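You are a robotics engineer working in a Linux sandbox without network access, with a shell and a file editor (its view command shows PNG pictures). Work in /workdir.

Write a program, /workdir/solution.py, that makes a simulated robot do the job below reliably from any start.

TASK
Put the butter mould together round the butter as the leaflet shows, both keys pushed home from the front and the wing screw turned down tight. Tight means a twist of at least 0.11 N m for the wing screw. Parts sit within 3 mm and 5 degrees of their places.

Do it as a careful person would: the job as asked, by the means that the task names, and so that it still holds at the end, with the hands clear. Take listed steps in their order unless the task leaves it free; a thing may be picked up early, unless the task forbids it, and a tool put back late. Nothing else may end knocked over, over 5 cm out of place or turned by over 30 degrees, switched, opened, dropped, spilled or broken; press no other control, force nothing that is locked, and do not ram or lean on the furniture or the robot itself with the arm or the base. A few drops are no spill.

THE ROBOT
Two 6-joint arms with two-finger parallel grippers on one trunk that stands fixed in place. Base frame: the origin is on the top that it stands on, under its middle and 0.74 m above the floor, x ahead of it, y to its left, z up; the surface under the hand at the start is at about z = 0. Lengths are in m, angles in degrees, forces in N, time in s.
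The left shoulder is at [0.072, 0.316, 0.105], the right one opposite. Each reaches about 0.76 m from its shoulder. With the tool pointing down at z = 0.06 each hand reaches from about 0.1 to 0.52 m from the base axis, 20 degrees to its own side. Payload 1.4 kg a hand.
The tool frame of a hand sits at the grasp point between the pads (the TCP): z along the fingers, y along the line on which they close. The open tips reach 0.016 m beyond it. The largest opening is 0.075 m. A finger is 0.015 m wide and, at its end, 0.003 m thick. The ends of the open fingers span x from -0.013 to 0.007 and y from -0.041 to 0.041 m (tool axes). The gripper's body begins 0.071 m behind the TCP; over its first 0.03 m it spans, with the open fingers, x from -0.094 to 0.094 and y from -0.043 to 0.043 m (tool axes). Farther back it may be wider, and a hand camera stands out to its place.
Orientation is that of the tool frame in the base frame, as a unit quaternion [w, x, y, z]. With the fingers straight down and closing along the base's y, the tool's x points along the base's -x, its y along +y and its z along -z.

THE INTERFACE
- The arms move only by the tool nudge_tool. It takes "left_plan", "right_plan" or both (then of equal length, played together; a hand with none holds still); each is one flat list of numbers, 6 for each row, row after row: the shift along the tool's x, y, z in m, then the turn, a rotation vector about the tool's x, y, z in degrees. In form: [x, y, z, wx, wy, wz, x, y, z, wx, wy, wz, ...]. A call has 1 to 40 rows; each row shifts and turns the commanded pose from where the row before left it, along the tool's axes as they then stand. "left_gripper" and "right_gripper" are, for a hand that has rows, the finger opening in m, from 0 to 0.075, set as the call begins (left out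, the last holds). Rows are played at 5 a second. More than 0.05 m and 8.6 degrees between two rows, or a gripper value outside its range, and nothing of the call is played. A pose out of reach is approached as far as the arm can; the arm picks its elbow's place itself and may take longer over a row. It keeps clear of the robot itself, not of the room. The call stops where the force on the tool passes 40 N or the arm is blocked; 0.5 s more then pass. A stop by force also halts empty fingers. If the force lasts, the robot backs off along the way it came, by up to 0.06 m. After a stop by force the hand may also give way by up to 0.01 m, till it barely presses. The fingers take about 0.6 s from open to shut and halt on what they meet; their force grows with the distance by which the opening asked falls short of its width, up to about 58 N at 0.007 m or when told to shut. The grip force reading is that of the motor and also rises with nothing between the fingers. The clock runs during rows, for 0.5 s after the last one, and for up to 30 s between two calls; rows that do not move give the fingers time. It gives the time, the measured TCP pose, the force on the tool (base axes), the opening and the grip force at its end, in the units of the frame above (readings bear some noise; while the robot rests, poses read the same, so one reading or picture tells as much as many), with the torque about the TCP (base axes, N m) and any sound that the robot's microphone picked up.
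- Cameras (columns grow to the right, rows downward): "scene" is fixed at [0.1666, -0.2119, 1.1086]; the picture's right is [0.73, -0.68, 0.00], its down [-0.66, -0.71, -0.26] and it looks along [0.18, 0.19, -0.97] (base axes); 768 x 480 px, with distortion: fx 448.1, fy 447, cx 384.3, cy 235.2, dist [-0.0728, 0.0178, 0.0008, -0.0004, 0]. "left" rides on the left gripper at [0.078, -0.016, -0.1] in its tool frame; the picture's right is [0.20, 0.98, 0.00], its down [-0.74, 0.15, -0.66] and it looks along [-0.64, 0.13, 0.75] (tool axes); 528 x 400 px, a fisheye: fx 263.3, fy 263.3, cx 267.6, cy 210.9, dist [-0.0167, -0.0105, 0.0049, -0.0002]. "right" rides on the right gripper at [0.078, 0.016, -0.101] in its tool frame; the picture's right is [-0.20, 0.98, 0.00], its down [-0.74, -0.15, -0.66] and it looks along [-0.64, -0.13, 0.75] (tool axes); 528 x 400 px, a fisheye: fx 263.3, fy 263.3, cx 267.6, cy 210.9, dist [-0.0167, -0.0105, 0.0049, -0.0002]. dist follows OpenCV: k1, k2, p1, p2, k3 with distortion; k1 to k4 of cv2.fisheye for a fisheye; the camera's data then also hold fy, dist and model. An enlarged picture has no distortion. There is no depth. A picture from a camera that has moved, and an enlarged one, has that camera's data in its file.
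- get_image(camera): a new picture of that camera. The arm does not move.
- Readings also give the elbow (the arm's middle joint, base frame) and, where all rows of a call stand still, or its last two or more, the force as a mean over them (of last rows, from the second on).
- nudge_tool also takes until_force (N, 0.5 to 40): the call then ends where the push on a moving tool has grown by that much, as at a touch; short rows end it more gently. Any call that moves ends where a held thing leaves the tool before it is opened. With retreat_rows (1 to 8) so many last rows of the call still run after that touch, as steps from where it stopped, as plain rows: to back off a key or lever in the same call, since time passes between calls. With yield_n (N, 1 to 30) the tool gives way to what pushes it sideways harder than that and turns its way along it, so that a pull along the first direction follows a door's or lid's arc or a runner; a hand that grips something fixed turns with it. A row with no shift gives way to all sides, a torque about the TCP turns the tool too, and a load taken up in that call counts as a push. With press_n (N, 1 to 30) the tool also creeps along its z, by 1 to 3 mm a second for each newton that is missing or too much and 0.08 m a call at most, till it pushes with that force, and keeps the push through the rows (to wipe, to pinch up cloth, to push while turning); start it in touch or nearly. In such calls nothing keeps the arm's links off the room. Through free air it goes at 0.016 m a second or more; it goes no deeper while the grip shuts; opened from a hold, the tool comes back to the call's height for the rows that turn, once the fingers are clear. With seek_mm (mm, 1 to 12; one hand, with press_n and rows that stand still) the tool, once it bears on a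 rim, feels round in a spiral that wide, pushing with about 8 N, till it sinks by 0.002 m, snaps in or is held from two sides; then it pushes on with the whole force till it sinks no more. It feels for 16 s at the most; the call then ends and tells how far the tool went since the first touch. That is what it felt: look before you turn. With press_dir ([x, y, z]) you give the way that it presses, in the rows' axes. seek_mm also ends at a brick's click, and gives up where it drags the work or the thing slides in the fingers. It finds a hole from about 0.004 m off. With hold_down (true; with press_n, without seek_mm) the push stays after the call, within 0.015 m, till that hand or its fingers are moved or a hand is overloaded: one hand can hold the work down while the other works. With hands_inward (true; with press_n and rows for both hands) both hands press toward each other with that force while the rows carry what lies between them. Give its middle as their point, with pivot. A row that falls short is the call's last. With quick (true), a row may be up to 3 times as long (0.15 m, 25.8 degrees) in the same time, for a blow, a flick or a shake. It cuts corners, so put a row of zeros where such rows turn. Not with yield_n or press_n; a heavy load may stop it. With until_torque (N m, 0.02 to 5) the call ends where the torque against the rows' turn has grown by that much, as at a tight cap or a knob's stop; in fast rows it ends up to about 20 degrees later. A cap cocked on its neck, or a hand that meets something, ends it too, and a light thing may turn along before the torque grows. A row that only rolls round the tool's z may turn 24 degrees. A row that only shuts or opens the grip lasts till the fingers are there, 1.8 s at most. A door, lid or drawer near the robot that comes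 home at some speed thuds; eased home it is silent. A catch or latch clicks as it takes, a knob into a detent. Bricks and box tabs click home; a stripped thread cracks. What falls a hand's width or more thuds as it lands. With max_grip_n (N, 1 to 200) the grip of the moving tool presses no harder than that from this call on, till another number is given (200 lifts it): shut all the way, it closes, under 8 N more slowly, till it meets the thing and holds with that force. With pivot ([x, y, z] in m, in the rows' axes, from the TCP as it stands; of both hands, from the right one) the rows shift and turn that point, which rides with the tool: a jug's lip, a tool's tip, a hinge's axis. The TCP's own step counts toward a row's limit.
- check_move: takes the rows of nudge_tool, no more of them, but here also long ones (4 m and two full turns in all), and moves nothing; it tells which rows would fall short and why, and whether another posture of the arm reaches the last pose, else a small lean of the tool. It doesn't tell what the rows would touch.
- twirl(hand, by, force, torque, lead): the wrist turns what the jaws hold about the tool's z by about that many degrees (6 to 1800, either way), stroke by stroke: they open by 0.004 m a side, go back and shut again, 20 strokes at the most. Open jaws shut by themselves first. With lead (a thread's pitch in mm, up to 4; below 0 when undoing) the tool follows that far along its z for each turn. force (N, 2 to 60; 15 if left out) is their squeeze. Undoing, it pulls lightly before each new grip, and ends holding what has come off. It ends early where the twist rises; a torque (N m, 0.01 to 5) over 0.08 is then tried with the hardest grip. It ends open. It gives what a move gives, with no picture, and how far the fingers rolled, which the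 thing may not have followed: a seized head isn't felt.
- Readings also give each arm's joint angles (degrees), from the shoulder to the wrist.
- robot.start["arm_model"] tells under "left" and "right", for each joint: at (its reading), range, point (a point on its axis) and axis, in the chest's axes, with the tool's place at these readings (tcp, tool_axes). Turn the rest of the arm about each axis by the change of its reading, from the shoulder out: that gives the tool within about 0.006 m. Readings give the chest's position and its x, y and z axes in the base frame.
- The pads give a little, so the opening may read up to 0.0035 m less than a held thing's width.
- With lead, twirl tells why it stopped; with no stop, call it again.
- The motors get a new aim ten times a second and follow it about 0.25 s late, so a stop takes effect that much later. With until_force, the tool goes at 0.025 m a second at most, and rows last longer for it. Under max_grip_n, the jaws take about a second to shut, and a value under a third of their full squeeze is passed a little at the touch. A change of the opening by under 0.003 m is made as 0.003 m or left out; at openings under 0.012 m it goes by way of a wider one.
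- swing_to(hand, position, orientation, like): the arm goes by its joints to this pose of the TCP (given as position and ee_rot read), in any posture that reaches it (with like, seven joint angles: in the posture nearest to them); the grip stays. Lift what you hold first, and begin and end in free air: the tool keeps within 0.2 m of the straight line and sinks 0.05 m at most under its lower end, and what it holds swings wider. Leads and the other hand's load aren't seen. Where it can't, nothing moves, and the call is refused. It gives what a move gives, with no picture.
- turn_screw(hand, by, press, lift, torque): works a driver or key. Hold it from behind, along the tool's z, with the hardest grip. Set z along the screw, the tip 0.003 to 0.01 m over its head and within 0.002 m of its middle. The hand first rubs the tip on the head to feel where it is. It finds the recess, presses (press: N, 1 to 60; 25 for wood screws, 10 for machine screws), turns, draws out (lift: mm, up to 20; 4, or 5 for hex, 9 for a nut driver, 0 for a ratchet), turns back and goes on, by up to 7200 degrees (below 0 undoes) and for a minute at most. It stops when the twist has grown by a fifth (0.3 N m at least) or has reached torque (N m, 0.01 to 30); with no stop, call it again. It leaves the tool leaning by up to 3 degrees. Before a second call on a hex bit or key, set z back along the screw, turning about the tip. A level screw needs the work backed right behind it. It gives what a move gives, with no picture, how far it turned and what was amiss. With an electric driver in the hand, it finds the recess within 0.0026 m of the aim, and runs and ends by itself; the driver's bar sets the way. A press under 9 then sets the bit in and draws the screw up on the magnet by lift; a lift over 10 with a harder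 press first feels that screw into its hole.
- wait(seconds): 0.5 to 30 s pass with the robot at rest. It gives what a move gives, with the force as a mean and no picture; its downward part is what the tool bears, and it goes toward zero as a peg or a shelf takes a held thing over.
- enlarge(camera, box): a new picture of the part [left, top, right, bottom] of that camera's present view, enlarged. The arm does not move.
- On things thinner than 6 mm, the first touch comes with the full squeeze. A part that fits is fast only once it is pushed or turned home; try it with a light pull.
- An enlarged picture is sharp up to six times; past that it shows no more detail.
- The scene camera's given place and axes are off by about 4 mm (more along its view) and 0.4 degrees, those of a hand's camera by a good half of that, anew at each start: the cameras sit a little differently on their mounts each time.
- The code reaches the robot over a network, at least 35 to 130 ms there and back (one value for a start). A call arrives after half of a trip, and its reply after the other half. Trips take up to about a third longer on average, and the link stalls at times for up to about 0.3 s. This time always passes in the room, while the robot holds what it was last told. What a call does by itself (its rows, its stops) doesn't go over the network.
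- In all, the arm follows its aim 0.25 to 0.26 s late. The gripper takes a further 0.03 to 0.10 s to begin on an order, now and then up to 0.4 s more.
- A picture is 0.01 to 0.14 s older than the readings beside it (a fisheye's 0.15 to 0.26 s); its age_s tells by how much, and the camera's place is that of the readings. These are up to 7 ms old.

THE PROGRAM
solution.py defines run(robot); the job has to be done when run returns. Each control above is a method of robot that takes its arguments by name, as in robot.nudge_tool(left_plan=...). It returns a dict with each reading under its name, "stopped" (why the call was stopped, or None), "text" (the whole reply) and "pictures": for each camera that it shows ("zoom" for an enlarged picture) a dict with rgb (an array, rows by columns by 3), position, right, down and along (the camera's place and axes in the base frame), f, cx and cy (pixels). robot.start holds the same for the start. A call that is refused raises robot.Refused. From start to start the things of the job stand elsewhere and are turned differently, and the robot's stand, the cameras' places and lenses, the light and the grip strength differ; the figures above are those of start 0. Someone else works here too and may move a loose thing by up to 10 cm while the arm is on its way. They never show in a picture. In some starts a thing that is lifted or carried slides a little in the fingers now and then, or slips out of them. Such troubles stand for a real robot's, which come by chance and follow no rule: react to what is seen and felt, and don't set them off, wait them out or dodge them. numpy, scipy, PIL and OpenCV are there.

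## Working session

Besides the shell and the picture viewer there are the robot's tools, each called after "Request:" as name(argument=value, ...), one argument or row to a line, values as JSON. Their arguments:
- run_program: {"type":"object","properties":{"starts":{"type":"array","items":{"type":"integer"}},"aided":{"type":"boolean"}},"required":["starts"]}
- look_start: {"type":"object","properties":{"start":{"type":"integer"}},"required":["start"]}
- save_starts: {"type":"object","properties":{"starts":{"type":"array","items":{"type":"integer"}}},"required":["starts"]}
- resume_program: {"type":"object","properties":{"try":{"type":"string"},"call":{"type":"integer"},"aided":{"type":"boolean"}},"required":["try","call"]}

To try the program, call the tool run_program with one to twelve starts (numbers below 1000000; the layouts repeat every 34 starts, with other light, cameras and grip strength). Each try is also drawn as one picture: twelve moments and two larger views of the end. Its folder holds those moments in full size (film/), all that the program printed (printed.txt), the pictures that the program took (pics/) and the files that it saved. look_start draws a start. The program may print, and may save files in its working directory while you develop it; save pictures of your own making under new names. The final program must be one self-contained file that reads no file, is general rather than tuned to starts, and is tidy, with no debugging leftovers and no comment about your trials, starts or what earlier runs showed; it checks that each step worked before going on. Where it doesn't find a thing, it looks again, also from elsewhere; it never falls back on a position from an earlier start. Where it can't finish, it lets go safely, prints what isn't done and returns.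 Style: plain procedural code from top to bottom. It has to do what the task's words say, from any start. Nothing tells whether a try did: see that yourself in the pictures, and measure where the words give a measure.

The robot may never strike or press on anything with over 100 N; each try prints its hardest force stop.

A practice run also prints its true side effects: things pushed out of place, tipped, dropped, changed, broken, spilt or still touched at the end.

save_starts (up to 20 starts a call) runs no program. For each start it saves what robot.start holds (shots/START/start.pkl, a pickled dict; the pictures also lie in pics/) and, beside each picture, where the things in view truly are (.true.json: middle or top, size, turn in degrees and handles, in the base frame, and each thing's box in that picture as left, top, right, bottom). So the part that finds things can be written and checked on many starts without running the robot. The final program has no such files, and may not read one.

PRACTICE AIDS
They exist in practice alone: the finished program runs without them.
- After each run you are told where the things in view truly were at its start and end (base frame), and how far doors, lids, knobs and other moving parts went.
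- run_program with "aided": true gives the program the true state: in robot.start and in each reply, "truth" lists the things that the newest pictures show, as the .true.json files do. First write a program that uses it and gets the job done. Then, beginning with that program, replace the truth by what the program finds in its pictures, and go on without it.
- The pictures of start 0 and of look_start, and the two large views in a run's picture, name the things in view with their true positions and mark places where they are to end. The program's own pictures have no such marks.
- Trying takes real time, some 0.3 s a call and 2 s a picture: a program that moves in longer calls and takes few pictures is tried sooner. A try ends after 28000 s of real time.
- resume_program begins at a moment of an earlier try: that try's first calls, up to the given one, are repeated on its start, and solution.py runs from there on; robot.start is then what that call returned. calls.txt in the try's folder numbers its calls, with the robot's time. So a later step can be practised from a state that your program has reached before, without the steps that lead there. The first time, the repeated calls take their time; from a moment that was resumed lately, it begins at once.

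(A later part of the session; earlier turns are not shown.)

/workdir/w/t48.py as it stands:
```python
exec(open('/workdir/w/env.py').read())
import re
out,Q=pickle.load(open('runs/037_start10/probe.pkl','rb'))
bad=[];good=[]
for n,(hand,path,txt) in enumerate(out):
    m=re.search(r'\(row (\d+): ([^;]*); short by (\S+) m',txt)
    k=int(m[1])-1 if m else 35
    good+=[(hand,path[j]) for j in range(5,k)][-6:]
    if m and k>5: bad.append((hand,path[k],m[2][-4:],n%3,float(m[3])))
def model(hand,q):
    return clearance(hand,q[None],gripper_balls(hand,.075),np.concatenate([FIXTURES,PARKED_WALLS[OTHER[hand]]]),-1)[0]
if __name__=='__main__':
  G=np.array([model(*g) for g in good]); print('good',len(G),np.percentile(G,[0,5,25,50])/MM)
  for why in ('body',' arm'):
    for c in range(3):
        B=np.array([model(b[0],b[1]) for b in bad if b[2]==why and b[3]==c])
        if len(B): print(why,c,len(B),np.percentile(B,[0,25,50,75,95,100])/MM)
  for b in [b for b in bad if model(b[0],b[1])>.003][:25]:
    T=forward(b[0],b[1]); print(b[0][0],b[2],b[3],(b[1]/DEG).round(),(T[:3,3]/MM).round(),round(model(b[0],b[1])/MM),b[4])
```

```bash
cd /workdir && cat s/j_moves.py
```

```text
# ---------------------------------------------------------------- picking up and putting down

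def shut(hand, width, force):
    """Shuts the fingers on something this wide; a gentle grip first closes only a little beyond the touch."""
    if force < 10:
        set_fingers(hand, width - 0.0025, force)
    for _ in range(4):
        before = ARMS[hand]['gap']
        set_fingers(hand, 0, force)
        if ARMS[hand]['gap'] < width + 0.001 or before - ARMS[hand]['gap'] < 0.0005:
            break
    if not width - 0.005 < ARMS[hand]['gap'] < width + 0.005:
        raise Trouble(f"the {hand} fingers shut to {ARMS[hand]['gap'] / MM:.0f} mm on a thing of {width / MM:.0f} mm")


def approach(hand, thing, grip, opening, above, loose=0.0):
    """Brings the open fingers round a thing, looking at it on the way down."""
    park(OTHER[hand])
    travel(hand, upright_enough(hand, shift(z=above + 0.05) @ thing['pose'] @ grip), UP, opening)
    look(hand, thing, True, loose, 'on' in thing)
    check_sight(thing, 0.5)
    trim(hand)
    for _ in range(4):
        q = upright_enough(hand, shift(z=above) @ thing['pose'] @ grip)
        arrive(hand, q, UP)
        look(hand, thing, False, loose / 3)
        check_sight(thing, 0.5)
        trim(hand)
        if norm((tool(hand) - thing['pose'] @ grip)[:3, 3] - above * UP) < 1.3 * MM:
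            break
    slide(hand, thing['pose'] @ grip, 0.03)


def draw_back(hand):
    """Draws a held key out of its tenon, if it is in one."""
    key = ARMS[hand]['load']
    if key and key['kind'] == 'key' and 0.125 < key['pose'][2, 3] < 0.14:
        move_by(hand, -0.045 * key['pose'][:3, 1], 0.02)


def pick(hand, part, grip):
    arm, kind = ARMS[hand], PARTS[part['kind']]
    top = apply(part['pose'], SHAPES[part['kind']]['corners'])[:, 2].max()
    approach(hand, part, grip, kind['opening'], top - (part['pose'] @ grip)[2, 3] + 0.023, 1.5 * ('on' in part or part['kind'] == 'butter'))
    shut(hand, kind['width'], kind['force'])
    carrier = part.pop('on', None)
    part.update(match=1.0, doubts=0, confirmed=False, homes=[(carrier, inv(carrier['pose']) @ part['pose'])] if carrier else [])
    arm['load'] = part
    arm['held'] = arm['seat'] = turn('x', np.arcsin(grip[2, 1])) @ inv(grip)
    draw_back(hand)
    move_by(hand, 0.02 * UP, 0.03)
    move_by(hand, (0.075 if carrier else 0.04) * UP, 0.08)
    look(hand)
    check_load(hand)


def load_to(hand, pose):
    """The pose of the tool that puts its load at this pose."""
    return pose @ inv(ARMS[hand]['held'])


def let_go(hand, rise=0.06):
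    arm = ARMS[hand]
    part = arm['load']
    part.update(pose=tool(hand) @ arm['held'], squeezed=1)
    arm['load'] = None
    set_fingers(hand, PARTS[part['kind']]['width'] + 0.008)
    move_by(hand, 0.02 * UP, 0.03)
    move_by(hand, (rise - 0.02) * UP, 0.08)


def set_down(hand, pose, rise=0.0):
    """Sets the load down at a free spot, letting go this much above it."""
    part = ARMS[hand]['load']
    under = [thing for thing in standing() if distance(WALLS[thing['kind']] @ inv(thing['pose']), pose[:3, 3] - 2 * MM * UP) < 0]
    park(OTHER[hand])
    travel(hand, upright_enough(hand, load_to(hand, shift(z=rise + 0.035) @ pose)), UP)
    if under:
        root = group_of(under[0])[0]
        relative = inv(root['pose']) @ pose
        look(hand, root, True)
        check_sight(root)
        pose = root['pose'] @ relative
    else:
        look(hand)
    trim(hand)
    arrive(hand, upright_enough(hand, load_to(hand, shift(z=rise + 0.012) @ pose)), UP)
    slide(hand, load_to(hand, shift(z=rise - (0.002 if under else 0.004)) @ pose), 0.015)
    let_go(hand)
    part['pose'] = pose


def empty_hands():
    """Sets down whatever a hand holds."""
    for hand, arm in ARMS.items():
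        if arm['load']:
            set_down(hand, *spot_for_load(hand))


def push(part):
    """Slides a part that no hand can take to where one can."""
    choice = choose_push(part)
    if not choice:
        raise Trouble(f"no hand can reach the {part['kind']}")
    hand, T, way = choice
    approach(hand, part, inv(part['pose']) @ T, 0, 0.045)
    move_by(hand, way, 0.03)
    move_by(hand, 0.06 * UP - 0.01 * unit(way))
    part['pose'] = shift(*way - 0.012 * unit(way)) @ part['pose']
    refind(part)


def relay(part, onward, keep_out=()):
    """Brings a part to a spot from which it gets to its place more easily."""
    if takeable(part, part['pose']) < 0 and part['kind'] != 'butter' and 'on' not in part:
        return push(part)
    hand, grip, pose = choose_relay(part, onward, keep_out)
    pick(hand, part, grip)
    set_down(hand, pose)


# ---------------------------------------------------------------- putting a part in its place

def align(hand, guide, place, away, tolerance, looking=True):
    """Moves the load till the pictures, else the readings, show it at this place, given in the guide's frame; the way in counts less."""
    for _ in range(6):
        arrive(hand, upright_enough(hand, load_to(hand, guide['pose'] @ place)), guide['pose'][:3, :3] @ away)
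        if looking:
            look(hand, guide)
            check_sight(guide)
            check_load(hand)
        trim(hand)
        if norm(load_miss(hand, guide, place) * (1 - 0.8 * np.abs(away))).max() < tolerance:
            return


def load_miss(hand, guide, place):
    """How far each corner of the load is from this place, in the guide's axes."""
    return misplacement(ARMS[hand]['load']['kind'], tool(hand) @ ARMS[hand]['held'], guide['pose'] @ place) @ place[:3, :3].T


def wriggle(hand, guide):
    """Feels sideways with a load that is held up, bearing down lightly; True once it sinks."""
    T, height = forward(hand, ARMS[hand]['aim']), tool(hand)[2, 3]
    for x, y in np.array([(0, 2), (0, -2), (2, 0), (-2, 0), (0, 3.5), (0, -3.5), (3.5, 0), (-3.5, 0)]) * MM:
        slide(hand, shift(*guide['pose'][:3, :3] @ (x, y, height - 0.005 - T[2, 3])) @ T, 0.012)
        if tool(hand)[2, 3] < height - 0.0025:
            return True
    return False


def feed(hand, guide, place, start, end, bear):
    """Slides the load from one shift off its place to the other, a little at a time, till it is held up for good."""
    way, length = guide['pose'][:3, :3] @ unit(end - start), norm(end - start)
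    wriggles = 0 if bear or ARMS[hand]['load']['kind'] == 'butter' else 2
    for share in np.linspace(0, 1, int(length / 0.009) + 2)[1:]:
        offset = start + share * (end - start) - np.interp(share, (0.45, 0.75), (bear, 0)) * UP
        slide(hand, load_to(hand, guide['pose'] @ shift(*offset) @ place), 0.012)
        if (forward(hand, ARMS[hand]['aim']) - tool(hand))[:3, 3] @ way > 0.004 + 2 * bear:
            if not wriggles or (load_miss(hand, guide, place) - end)[:, 2].max() < 0.004 or not wriggle(hand, guide):
                return
            wriggles -= 1


def let_go_height(hand, pose, task):
    """How far above this pose the load has to be let go for the fingers to keep clear."""
    heights = np.linspace(*task['let_go'], 14)
    balls = releasing_balls(hand, task['kind'])
    spare = distance(obstacles(standing()), apply(load_to(hand, shift(z=heights) @ pose), balls[:, :3])) - balls[:, 3]
    return heights[np.argmax(np.r_[spare.min(1)[:-1] > 2.5 * MM, True])]


def insert(hand, guide, place, task):
    """Puts the load in its place, given in the guide's frame; where it catches, draws back and aims anew."""
    rng = np.random.default_rng(0)
    hover, near, away = task['hover'], task['near'], unit(np.sign(task['hover']))
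    way_out = np.eye(3)[np.abs(near).argmax()] * np.sign(near)
    beside = task['beside'] * SIDE[hand] * (place @ inv(ARMS[hand]['held']))[:3, 1]
    park(OTHER[hand])
    over = guide['pose'] @ shift(*hover + beside) @ place
    for rise in (0.17 - over[2, 3], 0) if over[2, 3] < 0.13 else (0,):
        travel(hand, upright_enough(hand, load_to(hand, shift(z=rise) @ guide['pose'] @ shift(*hover + beside) @ place)), UP)
        look(hand, guide, True)
        check_sight(guide)
    trim(hand)
    base = guide.get('on', guide)
    ARMS[hand]['load']['homes'].insert(0, (base, inv(base['pose']) @ guide['pose'] @ place))
    for attempt in range(6):
        align(hand, guide, shift(*hover + beside) @ place, UP, 3 * MM)
        slide(hand, load_to(hand, guide['pose'] @ shift(*near + beside + (hover - near) * (0.4, 0.4, 0.15)) @ place))
        aside = np.cross(way_out, rng.normal(size=3)) * 0.3 * MM * attempt
        if task['beside']:
            align(hand, guide, shift(*near + beside) @ place, away, 1.2 * MM)
        align(hand, guide, shift(*near + aside) @ place, away, 0.6 * MM, not task['beside'])
        height = let_go_height(hand, guide['pose'] @ place, task)
        feed(hand, guide, place, way_out * (near @ way_out) + aside, way_out * height + aside, task['bear'])
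        if (load_miss(hand, guide, place) @ way_out).max() < height + 0.012:
            look(hand, guide)
            if (load_miss(hand, guide, place) @ way_out).mean() < np.interp(height, task['let_go'], task['within']):
                return
        slide(hand, load_to(hand, guide['pose'] @ shift(*near) @ place), 0.03)
        slide(hand, load_to(hand, guide['pose'] @ shift(*hover) @ place), 0.03)
        look(hand)
        check_load(hand)
    raise Trouble(f"the {task['name']} does not go in")


def nearest_place(part, base, task):
    return min(base['pose'] @ task['places'], key=lambda place: norm(misplacement(part['kind'], part['pose'], place)).max())


def in_place(part, base, task):
    """Whether the part, as last seen, sits in its place; the screw need only stand in its hole."""
    if part.get('on') is not base:
        return False
    if part['kind'] == 'screw':
        at = inv(base['pose']) @ part['pose']
        return norm(at[:2, 3]) < 0.005 and at[2, 3] < 0.13 and at[2, 2] > np.cos(8 * DEG)
    miss = misplacement(part['kind'], part['pose'], nearest_place(part, base, task))
    return norm(miss).max() < 0.005 and (part['kind'] != 'key' or abs(miss[:, 1].mean()) < 0.002)


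def check_seat(hand, part, base, task):
    """Looks at a part that was just let go, and once more from a better viewpoint if it does not seem to sit in its place."""
    expected = inv(base['pose']) @ part['pose']
    look(hand, part, True, 1.0, True)
    if has_moved(base) or not shows(part) or not in_place(part, base, task):
        part['pose'] = base['pose'] @ expected
        inspect(part)
        check_sight(part)
    if not in_place(part, base, task):
        raise Trouble(f"the {task['name']} does not sit in its place")


def fetch(part, base, task):
    """Gets the part into a hand that can put it in its place, by way of free spots if need be."""
    for hand, arm in ARMS.items():
        if arm['load'] is part and placing_merits(hand, part, base, task, inv(arm['held'])[None]).max() > 0:
            return hand
    empty_hands()
    for _ in range(6):
        onward = onward_merits(part, base, task)
        if onward.max() < 0:
            base['sited'] = False
            break
        choice = choose_grip(part, onward)
        if choice:
            pick(choice[0], part, choice[1])
            return choice[0]
        relay(part, onward)
    raise Trouble(f"no grip takes the {task['name']} to its place")


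def next_part(base, task):
    """Of two like parts the one in hand comes first, then one that is already on the base, then the one that is easier to get."""
    parts = unplaced(task['kind'])
    return max(parts, key=lambda part: (any(arm['load'] is part for arm in ARMS.values()), part.get('on') is base,
                                        choose_grip(part, onward_merits(part, base, task)) is not None, takeable(part, part['pose']) > 0))


def fit_part(base, task):
    part = next_part(base, task)
    if not in_place(part, base, task):
        hand = fetch(part, base, task)
        merit = placing_merits(hand, part, base, task, inv(ARMS[hand]['held'])[None])[:, 0]
        if part['kind'] == 'screw':
            start_screw(hand, base, task, merit > min(0, merit.max() - 1e-6))
        else:
            insert(hand, base, task['places'][merit.argmax()], task)
        let_go(hand)
        part.update(on=base, pose=part['pose'] if part['kind'] == 'screw' else nearest_place(part, base, task))
        check_seat(hand, part, base, task)
    part.update(task=task['name'], pose=part['pose'] if part['kind'] == 'screw' else nearest_place(part, base, task))


# ---------------------------------------------------------------- the wing screw

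PITCH = 0.002
TWISTS = dict(free=[0.09], stiff=0)  # the torque readings of the free-running screw, and the degrees turned against a firm twist


def helix(hand, bar, T, angles):
    """The postures that turn the tool from this pose clockwise about the bar's hole, as far as the joints allow."""
    q = joints_for(hand, bar['pose'] @ shift(z=-PITCH * angles / (2 * np.pi)) @ turn('z', -angles) @ inv(bar['pose']) @ T)
    return q[np.cumprod(room(hand, q) > 1.2 * DEG) > 0]


def start_screw(hand, base, task, usable):
    """Sets the screw into the bar's hole, turned so that the same grip can give it its first part of a turn."""
    arm, bar, places = ARMS[hand], of_kind('bar')[0], base['pose'] @ task['places'][usable]
    angles = np.arange(0, 100, 5) * DEG

    def first_turn(T):
        q = helix(hand, bar, T, angles)
        return q[np.cumprod(clearance(hand, q, balls_of(hand)[:len(gripper_balls(hand, 0))], obstacles(standing())) > 3 * MM) > 0]

    place = max(places, key=lambda place: len(first_turn(load_to(hand, place))) + joint_room(hand, [load_to(hand, shift(*task['near']) @ place)]) / (2 * DEG))
    insert(hand, bar, inv(bar['pose']) @ place, task)
    play(hand, [arm['aim'], *first_turn(forward(hand, arm['aim']))])


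def screw_height(screw, bar):
    """How high the screw's tip is over the bar's underside."""
    return (inv(bar['pose']) @ screw['pose'])[2, 3]


def stroke(hand, bar, sweep):
    """Turns the gripped screw by this angle, in small strides once the twist rises; True when it stands against its stop."""
    q = helix(hand, bar, forward(hand, ARMS[hand]['aim']), np.arange(0, sweep, DEG))
    k, stride = 0, 10
    while k < len(q) - 1:
        k = min(k + stride, len(q) - 1)
        reading = play(hand, [q[k]])[hand + '_wrist_torque'][2]
        twist = reading - np.median(TWISTS['free'])
        TWISTS['free'] += [reading] * (stride == 10)
        TWISTS['stiff'] += stride * (twist > 0.2)
        if twist > 0.42 or TWISTS['stiff'] > 120:
            return True
        stride = 10 if twist < 0.07 else 2 if twist < 0.25 else 1
    return False


def tighten(base):
    """Turns the screw down by half turns, taking the wing anew for each, till it is tight."""
    screw, bar = of_kind('screw')[0], of_kind('bar')[0]
    hand = max(SIDE, key=lambda hand: turning_room(hand, bar['pose']))
    arm, at = ARMS[hand], None
    for _ in range(20):
        middle = turning_poses(hand, bar['pose'], 0.0)
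        start = wrap(2 * (yaw_of(screw['pose']) + np.pi / 2 - yaw_of(middle) - 15 * DEG)) / 2 + 15 * DEG
        screw['pose'] = bar['pose'] @ shift(z=screw_height(screw, bar)) @ turn('z', yaw_of(screw['pose']) - yaw_of(bar['pose']))
        if at is None:
            approach(hand, screw, inv(screw['pose']) @ turning_poses(hand, bar['pose'], start), 0.072, 0.045, 1.0)
        else:
            back = upright_enough(hand, turning_poses(hand, bar['pose'], np.linspace(at, start, 24)))
            play(hand, [*back, back[-1]])
            look(hand, screw, True, 1.0)
            check_sight(screw)
            slide(hand, turning_poses(hand, bar['pose'], start))
        shut(hand, PARTS['screw']['width'], 200)
        held = inv(tool(hand)) @ screw['pose']
        tight = stroke(hand, bar, start + 91 * DEG)
        screw['pose'], at = tool(hand) @ held, wrap(yaw_of(tool(hand)) - yaw_of(middle))
        set_fingers(hand, 0.072)
        if tight:
            move_by(hand, 0.05 * UP)
            look(hand, screw, True, 1.0)
            check_sight(screw)
            if screw_height(screw, bar) > 0.0015:
                raise Trouble('the wing screw binds before it is down')
            return
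    raise Trouble('the wing screw does not get tight')


# ---------------------------------------------------------------- sliding the base to where the hands can work on it

def drag(hand, base, grip, way):
    """Takes the base by a post and slides it through these poses."""
    arm = ARMS[hand]
    approach(hand, base, grip, 0.075, 0.085)
    shut(hand, 0.0317 if abs(grip[1, 1]) > 0.5 else 0.0239, 200)
    held = inv(tool(hand)) @ base['pose']
    q = upright_enough(hand, shift(z=0.001) @ np.array(way) @ grip)
    q[1:-1] = (q[:-2] + 2 * q[1:-1] + q[2:]) / 4
    play(hand, paced(hand, [arm['aim'], *q[1:]], 0.06))
    for _ in range(2):
        trim(hand, 8 * DEG)
        play(hand, [arm['aim']] * 2)
    arm.update(sag=np.zeros(6), pull=np.zeros(6))
    play(hand, [arm['q']] * 2)
    base['pose'] = level(tool(hand) @ held)
    set_fingers(hand, 0.075)
    move_by(hand, 0.1 * UP, 0.08)
    look(hand, base, True)
    check_sight(base, 0.5)


def arrange_base(base):
    for _ in range(10):
        way = plan_base(base)
        if not way:
            return
        empty_hands()
        part = in_the_way(base, way)
        if part:
            relay(part, np.ones((2, len(PARTS[part['kind']]['grips']))), [dict(kind='base', pose=pose) for pose, _ in way])
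        else:
            first = way[0][1]
            count = next((k for k, (_, grip) in enumerate(way) if grip != first), len(way))
            drag(list(SIDE)[first // 8], base, POST_GRIPS[first % 8], [pose for pose, _ in way[:count]])
```

```bash
cd /workdir && cat s/c_vision.py s/d_find.py
```

```text
# ---------------------------------------------------------------- pictures: lens, colours, edges

COLOURS = {  # log red/green, log green/blue and log brightness, each against the table's: mean and spread
    'table': ((0.0, 0.0, -0.1), (0.07, 0.07, 0.45)),
    'wood': ((0.42, 0.52, 0.25), (0.10, 0.11, 0.40)),
    'walnut': ((0.46, 0.38, -0.50), (0.12, 0.11, 0.30)),
    'butter': ((0.29, 0.70, 0.60), (0.07, 0.11, 0.25)),
    'white': ((0.20, 0.20, 0.55), (0.07, 0.08, 0.25)),
    'robot': ((0.19, 0.17, -0.75), (0.07, 0.07, 0.35)),
}


def lens(view, X):
    """The pixels of points in the camera's frame."""
    if view.get('model') == 'fisheye':
        r = np.hypot(X[..., 0], X[..., 1]) + 1e-9
        angle = np.minimum(np.arctan2(r, X[..., 2]), 1.4)
        scale = angle * np.polyval(np.r_[view['dist'][::-1], 1], angle * angle) / r
        x, y = scale * X[..., 0], scale * X[..., 1]
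    else:
        z = np.maximum(X[..., 2], MM)
        x, y = X[..., 0] / z, X[..., 1] / z
        if 'dist' in view:
            k1, k2, p1, p2, k3 = view['dist']
            r2 = np.minimum(x * x + y * y, 2.0)
            scale = 1 + r2 * (k1 + r2 * (k2 + r2 * k3))
            x, y = x * scale + 2 * p1 * x * y + p2 * (r2 + 2 * x * x), y * scale + p1 * (r2 + 2 * y * y) + 2 * p2 * x * y
    return np.stack([view['f'] * x + view['cx'] - 0.5, view.get('fy', view['f']) * y + view['cy'] - 0.5], -1)


def pixels(view, points):
    return lens(view, apply(inv(view['pose']), points))


def in_picture(view, uv, border=4):
    height, width = view['rgb'].shape[:2]
    ok = (uv[..., 0] > border) & (uv[..., 0] < width - 1 - border) & (uv[..., 1] > border) & (uv[..., 1] < height - 1 - border)
    return ok & (norm(uv - (view['cx'], view['cy'])) < 275 - border) if view.get('model') == 'fisheye' else ok


def lookup(image, uv):
    """The picture's values at these pixels, zero outside it."""
    u, v = (uv[..., 0] + 0.5).astype(int), (uv[..., 1] + 0.5).astype(int)
    height, width = image.shape[:2]
    return image[np.clip(v, 0, height - 1), np.clip(u, 0, width - 1)] * ((u >= 0) & (u < width) & (v >= 0) & (v < height))


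def tone(view):
    if 'tone' not in view:
        view['tone'] = cv2.GaussianBlur(np.log(view['rgb'].astype(np.float32) + 14), (0, 0), 0.8)
    return view['tone']


def yellowness(view):
    """A picture in which butter stands out from all else, whatever the shadows."""
    if 'yellowness' not in view:
        view['yellowness'] = tone(view) @ np.float32([-1.5, 3, -1.5])
    return view['yellowness']


def colours(view):
    """For each material, how likely each pixel shows it."""
    if 'colours' not in view:
        wide = tone(view.get('whole', view))[::3, ::3].reshape(-1, 3)
        bluish = wide[(wide[:, 2] - wide[:, 0] > 0.15) & (wide[:, 1] > 3.8)]
        red, green, blue = cv2.split(tone(view) - (np.median(bluish, 0) if len(bluish) > 300 else np.float32([4.4, 4.6, 4.8])))
        features = red - green, green - blue, green
        cost = np.array([sum(((f - m) / s)**2 for f, m, s in zip(features, *model)) for model in COLOURS.values()])
        likely = (1 + cost / 4)**-3.5
        view['colours'] = dict(zip(COLOURS, likely / likely.sum(0)))
    return view['colours']


def edge_maps(view, blur):
    """For twelve directions, how near each pixel is to an edge across that direction."""
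    if blur not in view:
        smooth = cv2.GaussianBlur(tone(view), (0, 0), 1.0)
        gx, gy = cv2.Sobel(smooth, cv2.CV_32F, 1, 0) / 4, cv2.Sobel(smooth, cv2.CV_32F, 0, 1) / 4
        xx, xy, yy = (cv2.transform(g, np.ones((1, 3))) for g in (gx * gx, gx * gy, gy * gy))
        power, angle = (xx + yy) / (xx + yy + 0.06**2), np.arctan2(2 * xy, xx - yy)
        reach = cv2.getStructuringElement(cv2.MORPH_ELLIPSE, (blur, blur))
        maps = [cv2.dilate(np.uint8(255 * power * np.exp(4 * np.cos(angle - k * np.pi / 6) - 4)), reach) for k in range(12)]
        view[blur] = np.array([cv2.GaussianBlur(m, (0, 0), 0.5 + blur / 3) for m in maps])
    return view[blur]


def edge_support(view, uv, normals, blur):
    maps = edge_maps(view, blur)
    k = np.round(np.arctan2(normals[:, 1], normals[:, 0]) * 12 / np.pi).astype(int) % 12
    u, v = (uv[..., 0] + 0.5).astype(int), (uv[..., 1] + 0.5).astype(int)
    return maps[k, np.clip(v, 0, maps.shape[1] - 1), np.clip(u, 0, maps.shape[2] - 1)] / 255


def edges_across(image, uv, normals, reach):
    """The places and strengths of the four strongest edges along each normal."""
    s = np.arange(-reach - 2, reach + 3, dtype=np.float32)
    profile = 0
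    for aside in (-2, 0, 2):
        xy = np.float32(uv[:, None] + normals[:, None] * s[:, None] + aside * (normals[:, ::-1] * (1, -1))[:, None])
        profile = profile + cv2.remap(image, xy[..., 0], xy[..., 1], cv2.INTER_LINEAR, borderMode=cv2.BORDER_REPLICATE) / 3
    slope = norm(np.atleast_3d(profile[:, 2:] - profile[:, :-2]))
    a, b, c = slope[:, :-2], slope[:, 1:-1], slope[:, 2:]
    peaks, places = np.where((b >= a) & (b > c), b, 0), s[2:-2] + 0.5 * (a - c) / np.minimum(a - 2 * b + c, -1e-6)
    best = np.argsort(-peaks, 1)[:, :4]
    return np.take_along_axis(places, best, 1), np.take_along_axis(peaks, best, 1)


# ---------------------------------------------------------------- fitting the shapes to pictures

def covers(view, scene):
    """All that can hide something in this picture, as prisms with their pose."""
    found = [(SHAPES[thing['kind']]['prisms'], thing['pose']) for thing in scene]
    return found + ([(view['gripper'], view['pose'] @ inv(view['mount']))] if 'gripper' in view else [])


def in_sight(view, points, scene, owner=None):
    """Which points the camera sees; a point that is sunk a little in another thing than its owner still counts."""
    free, eye = in_picture(view, pixels(view, points)), view['pose'][:3, 3]
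    for prisms, T in covers(view, scene):
        if free.any():
            lead = 0 if owner and T is owner['pose'] else 4 * MM
            free[free] = ~hidden(prisms, apply(inv(T), points[free] + lead * unit(eye - points[free])), apply(inv(T), eye))
    return free


def outline(view, thing, scene, spacing):
    """The thing's edges as the picture should show them: pixels, normals, and how a twist moves them."""
    body, T, C = SHAPES.get(thing['kind'], FINGER), thing['pose'], view['pose']
    to_eye = apply(inv(T), C[:3, 3]) - body['points']
    rim = ((body['n1'] * to_eye).sum(1) > 0) != ((body['n2'] * to_eye).sum(1) > 0)
    middle, across = body['n1'] + body['n2'], np.cross(body['along'], to_eye)
    facing = unit(np.where(rim[:, None], across * np.sign((across * middle).sum(1))[:, None], middle))
    rounded = body['points'] + body['bevel'][:, None] * (facing - middle / (1 + (body['n1'] * body['n2']).sum(1))[:, None])
    points = apply(T, rounded * (1, thing.get('squeezed', 1), 1))
    uv = pixels(view, points)
    tangent = pixels(view, points + 1.5 * MM * body['along'] @ T[:3, :3].T) - uv
    spaced = np.diff(np.floor(np.cumsum(np.minimum(norm(tangent) / spacing, 1))), prepend=0) > 0
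    too_fine = body['printed'] & (view['f'] * MM < 2.5 * norm(to_eye))
    i = np.flatnonzero(spaced & (rim | ~(body['smooth'] | (body['colour'] == 'butter'))) & ~too_fine & in_picture(view, uv))
    i = i[in_sight(view, apply(T, body['points'][i] + 0.2 * MM * body['outward'][i]), scene, thing)]
    points, uv = points[i], uv[i]
    slope = np.stack([pixels(view, points + 1e-5 * e) - uv for e in np.eye(3)], -1) / 1e-5
    return dict(view=view, thing=thing, uv=uv, normals=unit(tangent[i, ::-1] * (-1, 1)), scale=view['f'] / norm(points - C[:3, 3]),
                motion=np.concatenate([slope, np.cross(points[:, None], slope)], -1))


def freedom(T, shifts, turns):
    """Twists, as columns, for shifts (mm) along and turns (degrees) about the axes of T."""
    spread = np.r_[np.multiply(shifts, MM), np.multiply(turns, DEG)]
    R = T[:3, :3]
    return (np.block([[R, skew(T[:3, 3]) @ R], [np.zeros((3, 3)), R]]) * spread)[:, spread > 0]


def sliding(thing, shifts, turns):
    return freedom(shift(*thing['pose'][:3, 3]), (shifts, shifts, 0), (0, 0, turns))


def together(items, twists):
    return [(item, twists) for item in items]


def fit(views, fitted, scene, doubts, blurs=(), tolerances=(3, 1.5, 0.8, 0.5)):
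    """Moves cameras and things till the edges of the fitted things match the pictures.

    Each doubt is a list of (view or thing, twists of one standard deviation), moved by the same unknowns. With blurs a
    random search comes first. Each fitted thing is rated; the unknowns are returned, doubt by doubt."""
    ends = np.cumsum([doubt[0][1].shape[1] for doubt in doubts])
    items = {id(item): item for item in views + fitted + [item for doubt in doubts for item, _ in doubt]}
    moves = {key: np.zeros((6, ends[-1])) for key in items}
    for doubt, end in zip(doubts, ends):
        for item, twists in doubt:
            moves[id(item)][:, end - twists.shape[1]:end] += twists
    x = np.zeros(ends[-1])
    for tolerance in ([None] if blurs else []) + list(tolerances):
        terms = [outline(view, thing, scene, 5 if tolerance else 9) for view in views for thing in fitted]
        terms = [term for term in terms if len(term['uv']) > 3]
        for term in terms:
            term['slope'] = term['motion'] @ (moves[id(term['thing'])] - moves[id(term['view'])])
        step = refining_step(terms, x, tolerance) if tolerance or not terms else searching_step(terms, len(x), blurs)
        x += step
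        for key, item in items.items():
            item['pose'] = screw_motion(moves[key] @ step) @ item['pose']
    for thing in fitted:
        rate(thing, [term for term in terms if term['thing'] is thing])
    rate(fitted[0], [term for term in terms if term['thing'] is fitted[0] or term['thing'].get('on') is fitted[0]])
    return np.split(x, ends[:-1])


def rate(thing, terms):
    """Notes how many of its edges show, how well they match, and how well those match that hold it in the weakest direction."""
    weights = np.concatenate([term['weight'] for term in terms] + [np.zeros(5)])
    across = [np.einsum('ni,nij->nj', term['normals'], term['motion'][..., :2]) / term['scale'][:, None] for term in terms]
    holds = (np.vstack(across + [np.zeros((5, 2))]) @ disc(1, corners=16).T)**2
    thing.update(edges=len(weights) - 5, match=weights.mean(), weakest=((weights @ holds + 3) / (holds.sum(0) + 5)).min())


def searching_step(terms, unknowns, blurs):
    rng = np.random.default_rng(0)
    slopes = np.concatenate([term['slope'].reshape(-1, unknowns) for term in terms])
    strength, directions = np.linalg.eigh(slopes.T @ slopes / len(slopes))
    tries = rng.normal(size=(900, unknowns)) * (np.arange(900) > 0)[:, None]
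    for blur in blurs:
        score = sum(edge_support(t['view'], t['uv'] + np.moveaxis(t['slope'] @ tries.T, 2, 0), t['normals'], blur).sum(1) for t in terms)
        best = tries[np.argsort(0.004 * (tries**2).sum(1) - score / (len(slopes) / 2))[:30]]
        jitter = np.minimum(0.5, 0.25 * blur / np.sqrt(np.abs(strength) + 1e-9))
        tries = np.repeat(best, 30, 0) + (rng.normal(size=tries.shape) * jitter) @ directions.T
        tries[::30] = best
    return best[0]


def refining_step(terms, x, tolerance):
    for term in terms:
        image = yellowness(term['view']) if term['thing']['kind'] == 'butter' else tone(term['view'])
        term['places'], term['powers'] = edges_across(image, term['uv'], term['normals'], int(3 * tolerance + 3))
        term['rate'] = np.einsum('ni,nip->np', term['normals'], term['slope'])
    step = np.zeros(len(x))
    for _ in range(6):
        H, g = np.eye(len(x)), -(x + step)
        for term in terms:
            spread = np.hypot(min(tolerance, term['thing'].get('leash', tolerance)), 0.15 * MM * term['scale'])
            misses = term['places'] - (term['rate'] @ step)[:, None]
            good = term['powers']**2 / (term['powers']**2 + 0.06**2) * np.exp(-0.5 * (misses / (1.5 * spread[:, None]))**2)
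            term['weight'] = good.max(1)
            weighted = term['rate'].T * term['weight'] / (3 * spread)**2
            H, g = H + weighted @ term['rate'], g + weighted @ misses[np.arange(len(good)), good.argmax(1)]
        step = step + np.linalg.solve(H, g)
    return step


# ---------------------------------------------------------------- finding things on the table

CELL = 0.005
CELLS = np.stack(np.meshgrid(np.arange(-0.1, 0.85, CELL), np.arange(-0.85, 0.9, CELL), [0.0]), -1)[:, :, 0]
TABLE = {'inland': np.where(CELLS[..., 0] > 0, 1.0, 0.0)}
UPRIGHT = np.eye(4)


def on_map(chart, points):
    return lookup(chart, (points[..., :2] - CELLS[0, 0, :2]) / CELL)


def resting(kind, attitude):
    """The pose of a thing that lies on the table in this attitude, with its middle over the origin."""
    corners = apply(attitude, SHAPES[kind]['corners'])
    low, high = corners.min(0), corners.max(0)
    return shift(-(low[0] + high[0]) / 2, -(low[1] + high[1]) / 2, SHAPES['slab']['high'][2] * (kind == 'butter') - low[2]) @ attitude


def middle_of(thing):
    body = SHAPES[thing['kind']]
    return apply(thing['pose'], (body['low'] + body['high']) / 2)


def unexplained(view, scene):
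    """How much each pixel may show something new: not the robot, and none of the known things."""
    mask = np.ones(view['rgb'].shape[:2], np.float32)
    for thing in scene:
        for pr in SHAPES[thing['kind']]['prisms']:
            cv2.fillConvexPoly(mask, cv2.convexHull(np.int32(np.clip(pixels(view, apply(thing['pose'], pr['corners'])), -5000, 5000) + 0.5)), 0)
    return mask * (1 - colours(view)['robot'])


def colour_evidence(kind, views, scene):
    """For each picture three maps: usable pixels, those of the thing's colour, and those of the ground round it."""
    own, maps = SHAPES[kind]['colour'], []
    for view in views:
        c, usable = colours(view), unexplained(view, scene)
        like = c[own] + {'wood': 0.6 * c['walnut'], 'walnut': 0.4 * c['wood'], 'butter': 0.2 * c['wood'], 'white': 0.3 * c['wood']}[own]
        maps.append((usable, usable * like, usable * (c['table'] + c['white'] * (own != 'white'))))
    return maps


def colour_score(views, maps, poses, body, ring):
    """How well the colours speak for a thing at each of these poses; a picture that shows otherwise counts against it."""
    score = np.zeros(len(poses))
    for view, (usable, own, ground) in zip(views, maps):
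        near = np.flatnonzero(in_picture(view, pixels(view, poses[:, :3, 3]), -20))
        uv = lens(view, np.float32(apply(inv(view['pose']) @ poses[near], np.vstack([body, ring]))))
        on, round_it = uv[:, :len(body)], uv[:, len(body):]
        a, b = lookup(usable, on).mean(1), lookup(usable, round_it).mean(1)
        score[near] += np.minimum(a, b) * (2 * lookup(own, on).mean(1) * lookup(ground, round_it).mean(1) / (a * b + 0.01) - 0.5)
    return score


def candidates(kind, views, scene, attitude, near, count):
    """The places and turns at which the colours speak most for the thing."""
    rest, maps = resting(kind, attitude), colour_evidence(kind, views, scene)
    corners, body = apply(rest, SHAPES[kind]['corners']), apply(rest, SHAPES[kind]['body'][:30])
    half = corners.max(0)[:2]
    pitch = np.clip(half.min() / 3.5, 4 * MM, 20 * MM)
    ring = np.c_[np.vstack([rect(*(2 * half + 2.5 * pitch)) * (u, v) for u, v in ((1, 1), (1, 0.35), (0.65, 1), (0.2, 1))]), np.zeros(16)]
    x, y = grid(np.arange(0.03, 0.8, pitch), np.arange(-0.8, 0.8, pitch))
    places = np.c_[x, y, np.full(len(x), body[:, 2].mean())]
    free = distance(obstacles([thing for thing in scene if {thing['kind'], kind} != {'butter', 'slab'}]), places) > 0.012
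    places = places[free & (on_map(TABLE['inland'], places) > 0.01) & (True if near is None else norm(places[:, :2] - near[:2]) < near[2])]
    seen = [[lookup(m, pixels(view, places)) for m in three[:2]] for view, three in zip(views, maps)]
    usable, own = np.sum(seen, 0)
    places = places[np.argsort(0.5 * usable - own)[:min(400, np.sum(own > 0.25 * usable + 0.1))]]
    yaws = np.linspace(-np.pi, np.pi, int(np.clip(5 * half.max() / pitch, 20, 48)), endpoint=False)
    i, yaw = grid(np.arange(len(places)), yaws)
    poses = flat(places[i, 0], places[i, 1], yaw)
    score, found = colour_score(views, maps, poses, body, ring), []
    while len(found) < count and len(score) and score.max() > 0:
        k = score.argmax()
        found.append(dict(kind=kind, pose=poses[k] @ rest, colour=score[k], pitch=pitch, turn=yaws[1] - yaws[0]))
        score[(norm(poses[:, :2, 3] - poses[k, :2, 3]) < 1.5 * half.min() + pitch) & (np.abs(wrap(yaw - yaw[k])) < 0.6)] = 0
    return found


def clearest(views, thing, scene, count):
    """The pictures that show most of the thing."""
    sizes = np.array([len(outline(view, thing, scene + [thing], 9)['uv']) for view in views])
    return [views[k] for k in np.argsort(-sizes)[:count] if sizes[k] > 5]


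def find(kind, views, scene, attitudes=(UPRIGHT,), near=None, count=4, lean=0.0):
    """The thing of this kind that fits the pictures best, beside those of the scene; None if there is none."""
    found = [thing for attitude in attitudes for thing in candidates(kind, views, scene, attitude, near, count)]
    best, top = None, max([thing['colour'] for thing in found], default=0)
    for thing in found:
        chosen = clearest(views, thing, scene, 3) if thing['colour'] > 0.55 * top else []
        if chosen:
            step = thing['pitch'] / MM
            doubt = freedom(shift(*thing['pose'][:3, 3]), (step, step, 4 * lean), (lean, lean, 0.7 * thing['turn'] / DEG))
            fit(chosen, [thing], scene + [thing], [[(thing, doubt)]], (9, 5, 3), (2, 1.2))
            thing['score'] = thing['match'] + 0.25 * thing['colour'] / top
            if thing['match'] > 0.3 and (best is None or thing['score'] > best['score']):
                best = thing
    return best


def spot(kind, views, scene, attitudes=(UPRIGHT,), near=None):
    """Searches all the pictures together and, if that leaves a doubt, each by itself; None where nothing fits well."""
    thing = find(kind, views, scene, attitudes, near)
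    if thing and thing['match'] > 0.75:
        return thing
    found = [thing] + [find(kind, [view], scene, attitudes, near) for view in views]
    return max((thing for thing in found if thing and thing['match'] > 0.6 and thing['colour'] > 0.4), key=lambda thing: thing['match'], default=None)


def chart_table(views):
    """Charts how far each spot lies inside the table's edge, and returns the leaflet, whose foot covers a strip of it."""
    seen = [pixels(view, CELLS) for view in views]
    blue = np.max([lookup(colours(view)['table'], uv) * in_picture(view, uv) for view, uv in zip(views, seen)], 0) > 0.7
    count, labels, stats, _ = cv2.connectedComponentsWithStats(cv2.morphologyEx(np.uint8(blue), cv2.MORPH_OPEN, np.ones((3, 3))))
    top = np.zeros(blue.shape, np.uint8)
    cv2.fillConvexPoly(top, cv2.convexHull(cv2.findNonZero(np.uint8(labels == 1 + stats[1:, cv2.CC_STAT_AREA].argmax()))), 1)
    TABLE['inland'] = cv2.distanceTransform(top, cv2.DIST_L2, 3) * CELL
    along, deep = grid(np.linspace(-200, 200, 17), (-88, -70))
    strips = [np.c_[along, deep], np.c_[along, -193 - deep]] + [np.c_[np.full(3, end), (-88, -75, -62)] for end in (-222, 222)]
    x, y, yaw = grid(np.arange(0.45, 0.85, 0.008), np.arange(-0.6, 0.6, 0.015), np.arange(-115, -64, 4) * DEG)
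    poses = flat(x, y, yaw)
    foot, front, left, right = (on_map(blue, apply(poses, np.c_[strip, 0 * strip[:, 0]] * MM)).mean(1) for strip in strips)
    score = front - foot + 0.25 * (left + right)
    return dict(kind='leaflet', pose=poses[score.argmax()])
```

```bash
cd /workdir && cat s/z_log.py; cat w/env.py; cat w/t49.py; ls runs | tail -30
```

```text
# dev only: records every call for offline replay, traces the main functions
import pickle as _pickle, time as _time, traceback as _tb, copy as _copy, os as _os
_trace = open('trace.txt', 'w')
_L = {'grip': np.eye(4)}
def _say(*a):
    print(f"{len(_L['r'].log) - 1:4d}", *a, file=_trace, flush=True)
def _fmt(P): return f"({P[0,3]*1e3:.1f},{P[1,3]*1e3:.1f},{P[2,3]*1e3:.1f},{yaw_of(P)/DEG:.1f})"
def _state():
    return _copy.deepcopy((ARMS, THINGS))
class _Logged:
    def __init__(self, robot):
        self._robot, self.start, self.Refused, self.log = robot, robot.start, robot.Refused, [('start', {}, self._pack(robot.start), 0)]
        self.t0 = _time.time()
    def _pack(self, r):
        r = dict(r)
        r['pictures'] = {k: dict(v, rgb=cv2.imencode('.jpg', v['rgb'], [1, 97])[1]) for k, v in (r.get('pictures') or {}).items()}
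        return r
    def __getattr__(self, name):
        def call(**kw):
            try:
                r = getattr(self._robot, name)(**kw)
            except self.Refused as e:
                self.log.append((name, kw, str(e), _time.time() - self.t0)); _say('REFUSED', name, e); raise
            self.log.append((name, kw, self._pack(r), _time.time() - self.t0))
            if r.get('stopped'): _say('STOPPED', r['stopped'])
            if r.get('sound') or r.get('sounds'): _say('SOUND', r.get('sound') or r.get('sounds'))
            return r
        return call
_states = []
def _wrap(name, before=None, after=None):
    f = globals()[name]
    def g(*a, **k):
        if before: before(*a, **k)
        try:
            r = f(*a, **k)
        except Trouble as e:
            if not getattr(e, 'told', 0): _say('TROUBLE', name, e); e.told = 1
            raise
        if after: after(r, *a, **k)
        return r
    globals()[name] = g
def _look_before(hand, subject=None, *a, **k):
    if len(a) > 3: return _say('  again', hand[0], f"{subject['match']:.2f} w{subject.get('on', subject)['weakest']:.2f}")
    _L['before'] = (len(_L['r'].log), _state(), [t is subject for t in THINGS].index(True) if subject else None, hand, a, k); _L['tool'] = inv(tool(hand)) @ subject['pose'] if subject else None
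def _look_after(views, hand, subject=None, *a, **k):
    if len(a) > 3: return
    _states.append(_L['before'] + (_state(),))
    arm = ARMS[hand]; o = f"  look {hand[0]}"
    if subject:
        d = (inv(tool(hand)) @ subject['pose'] @ inv(_L['tool']))
        at = apply(_L['tool'], SHAPES[subject['kind']]['body'].mean(0))
        o += f" {subject['kind']} m{subject['match']:.2f}/{subject['edges']} w{subject.get('on', subject)['weakest']:.2f} shift {np.round((apply(d, at) - at) / MM, 1)}"
    if arm['load']:
        o += f" | load m{arm['load']['match']:.2f}/{arm['load']['edges']}"
        if 'goal' in _L and subject:
            d = step_of(inv(subject['pose'] @ _L['goal']) @ arm['load']['pose']); o += f" off {np.round(d[:3] / MM, 1)} {np.round(d[3:] / DEG, 1)}"
        else: d = step_of(_L['grip'] @ arm['held']); o += f" slip {np.round(d[:3] / MM, 1)} {np.round(d[3:] / DEG, 1)}"
    elif subject and 'on' in subject and subject['on']['kind'] == 'base':
        o += ' at ' + _fmt(inv(subject['on']['pose']) @ subject['pose'])
    _say(o)
def _pick(hand, part, grip):
    _L['grip'] = grip; _L.pop('goal', None)
    _say('pick', hand, part['kind'], _fmt(part['pose']), 'grip', np.round(grip[:3, 3] / MM), 'tilt', round(np.arcsin(grip[2, 0]) / DEG), 'lean', round(np.arcsin(grip[2, 1]) / DEG))
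_wrap('look', _look_before, _look_after)
_wrap('pick', _pick)
_wrap('measure_mount', None, lambda r, hand: _say('mount', step_of(ARMS[hand]['mount'] @ inv(ARMS[hand]['given_mount'])) * np.r_[[1e3] * 3, [1 / DEG] * 3]))
_wrap('survey', None, lambda r: _say('survey', *[t['kind'] + _fmt(t['pose']) + f"{t.get('match', 0):.2f}" for t in THINGS], ARMS['left']['usual'] / DEG, ARMS['right']['usual'] / DEG))
_wrap('drag', lambda hand, base, grip, way: _say('drag', hand, _fmt(way[0]), '->', _fmt(way[-1])), lambda r, hand, base, *a: _say('  base at', _fmt(base['pose'])))
_wrap('set_down', lambda hand, pose, *a: _say('set_down', _fmt(pose), *a))
_wrap('insert', lambda hand, guide, place, task: (_L.update(goal=place), _say('insert', task['name'])))
_wrap('feed', None, lambda r, hand, *a: _say('  feed', np.round((forward(hand, ARMS[hand]['aim']) - tool(hand))[:3, 3] / MM, 1)))
_wrap('shut', None, lambda r, hand, *a: _say('  gap', round(ARMS[hand]['gap'] / MM, 1)))
_wrap('route'); _wrap('play'); _wrap('fit_part'); _wrap('fetch'); _wrap('arrange_base'); _wrap('start_screw')
def _mark(name):
    while name in _marks: name += '+'
    _say('STEP', name); snapshot(name)
_wrap('do_step', lambda base, task: _mark(task['name'])); _wrap('tighten', lambda base: _mark('tighten')); _wrap('recover', lambda: _mark('recover'))
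_wrap('search', lambda kind, *a: _say('search', kind), lambda r, *a: _say('  found', r[0] and (_fmt(r[0]['pose']), round(r[0]['match'], 2)), len(r[1])))
_wrap('stroke', None, lambda r, *a: _say('  stroke', r, TWISTS['free'][-4:], TWISTS['stiff']))
_wrap('lettering', None, lambda r, *a: _say('lettering', round(r, 3)))
_wrap('push', lambda part: _say('push', part['kind'], _fmt(part['pose']))); _wrap('found_at_home', None, lambda r, *a: _say('found_at_home', r)); _wrap('inspect', lambda p: _say('inspect', p['kind'])); _wrap('wriggle', None, lambda r, *a: _say('  wriggle', r)); _wrap('refind'); _wrap('find_missing')
_marks = {}
def snapshot(name): _marks[name] = (len(_L['r'].log) - 1 + _L.get('first', 0), _state())
def _resume(robot):
    (A, T), table = _pickle.load(open(_RESUME[0], 'rb'))[0][_RESUME[1]][1], _pickle.load(open(_RESUME[0], 'rb'))[1]
    _L['first'] = _pickle.load(open(_RESUME[0], 'rb'))[0][_RESUME[1]][0]
    ROBOT['robot'] = robot; THINGS[:] = T; TABLE.update(table)
    for h in SIDE: ARMS[h].clear(); ARMS[h].update({'barred': [], **A[h]})
    try: finish()
    except Trouble as e: print('GAVE UP', e)
    withdraw()
_RESUME = None
_run = run
def run(robot):
    np.set_printoptions(precision=2, suppress=True, linewidth=200)
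    r = _L['r'] = _Logged(robot)
    try:
        (_resume if _RESUME else _run)(r)
    except Exception as e:
        print('CRASH', repr(e), '|', ' > '.join(f'{f.name}:{f.lineno}' for f in _tb.extract_tb(e.__traceback__) if f.name != 'g'))
    finally:
        snapshot('end'); _pickle.dump((_marks, TABLE), open('marks.pkl', 'wb'))
        _pickle.dump(r.log, open('log.pkl', 'wb')); _pickle.dump((_states, TABLE), open('states.pkl', 'wb'))
        print('calls', len(r.log), 'real s', round(_time.time() - r.t0), 'cpu', round(_time.process_time()))
import time,sys,glob
for f in sorted(glob.glob('/workdir/s/[a-x]_*.py'))+['/workdir/w/ut.py','/workdir/w/dv.py']: exec(compile(open(f).read(),f,'exec'))
np.set_printoptions(precision=2, suppress=True, linewidth=200)
def err(t,tr):
    k={'full rack':'rack'}.get(t['kind'],t['kind'])
    c=[u for u in tr if u['kind']==k]
    if not c: return '?'
    at=middle_of(t) if k!='leaflet' else t['pose'][:3,3]
    u=min(c,key=lambda u:norm(at[:2]-u['centre'][:2])); d=norm(at[:2]-u['centre'][:2])*1e3
    a=wrap(yaw_of(t['pose'])-yaw_of(u['pose']))/DEG
    if k not in('key','rack','leaflet','base'): a=(a+90)%180-90
    return ('!!' if d>25 or abs(a)>10 else '')+f"{d:.0f}/{a:.0f}/{t.get('match',0):.2f}/{t.get('colour',0):.1f}"
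class Rep:
    Refused=KeyError
    def __init__(s,log): s.log=log; s.start=log[0][2]
def survey_views(run):
    log=load(run); R=Rep(log); THINGS.clear()
    for a in ARMS.values(): a['offset']=np.zeros(6)
    begin(R); V=[]
    for n,kw,r,t in log[1:]:
        if n=='nudge_tool' and isinstance(r,dict): take_readings(r)
        elif n=='get_image' and kw['camera']!='scene': R.get_image=lambda camera:r; V.append(picture(kw['camera']))
        if len(V)==8: break
    return V
def replay(run):
    global LOG,STATES
    LOG=load(run); STATES,T=pickle.load(open(f'/workdir/runs/{run}/states.pkl','rb')); TABLE.update(T)
def restore(st):
    A,T=copy.deepcopy(st); THINGS[:]=T
    for h in SIDE: ARMS[h].clear(); ARMS[h].update({'barred':[],**A[h]})
import copy
def state_at(call): return [s for s in STATES if s[0]<=call][-1]
def feed_from(n):
    R=Rep(LOG); ROBOT['robot']=R; R.get_image=lambda camera:copy.deepcopy(LOG[n][2]); R.enlarge=lambda **k:copy.deepcopy(LOG[n+1][2])
def relook(call):
    n,before,k,hand,a,kw,after=state_at(call); restore(before); feed_from(n); subject=THINGS[k] if k is not None else None
    return look(hand,subject,*a,**kw),subject,hand
def shown(call,both=True):
    n,before,k,hand,a,kw,after=state_at(call); restore(after); feed_from(n); v=picture(hand); z=enlarged(v,np.zeros((1,3)))
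    things=([THINGS[k]]+([THINGS[k]['on']] if 'on' in THINGS[k] else []) if k is not None else [])+([ARMS[hand]['load']] if ARMS[hand]['load'] else [])
    return [overlay(w,things,THINGS) for w in ([v,z] if both else [z])]
import sys; sys.argv=sys.argv[:1]; src=open('w/t48.py').read().replace("__name__=='__main__'","0"); exec(src)
def parts(hand,q):
    fr=links(hand,q); balls=gripper_balls(hand,.075)
    pts=np.concatenate([apply(fr[6],balls[:,:3])]+[apply(fr[k],b[:,:3]) for k,b in ARM_BALLS.items()]); rad=np.concatenate([balls[:,3]]+[b[:,3] for b in ARM_BALLS.values()])
    o=1 if hand=='left' else 3; t=4-o
    u=apply(inv(fr[1]),pts[:len(balls)]); u[:,2]-=np.clip(u[:,2],0,.264)
    return [(distance(w,pts)-rad).min() for w in (FIXTURES[:1],FIXTURES[o:o+1],FIXTURES[o+1:o+2],FIXTURES[t:t+1],FIXTURES[t+1:t+2],PARKED_WALLS[OTHER[hand]])]+[(norm(u)-balls[:,3]).min()-.062]
G=np.array([parts(*g) for g in good])/MM; B=np.array([parts(b[0],b[1]) for b in bad])/MM
names='trunk ownroot ownplate othroot othplate otharm upperarm'.split()
for i,n in enumerate(names):
    solo=np.delete(B,i,1).min(1)>B[:,i]+12
    print(n,'good min',np.percentile(G[:,i],[0,.5,2]).round(),'bad solo',solo.sum(),np.percentile(B[solo,i],[0,25,50,75,100]).round() if solo.any() else '')
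030_start0
031_start1
031_start10
031_start11
031_start13
031_start17
031_start18
031_start2
031_start21
031_start22
031_start7
031_start8
031_start9
032_start7
033_start7
034_start7
035_start8
036_start10
036_start11
036_start12
036_start14
036_start15
036_start16
036_start17
036_start18
036_start21
036_start22
036_start7
036_start8
037_start10
```

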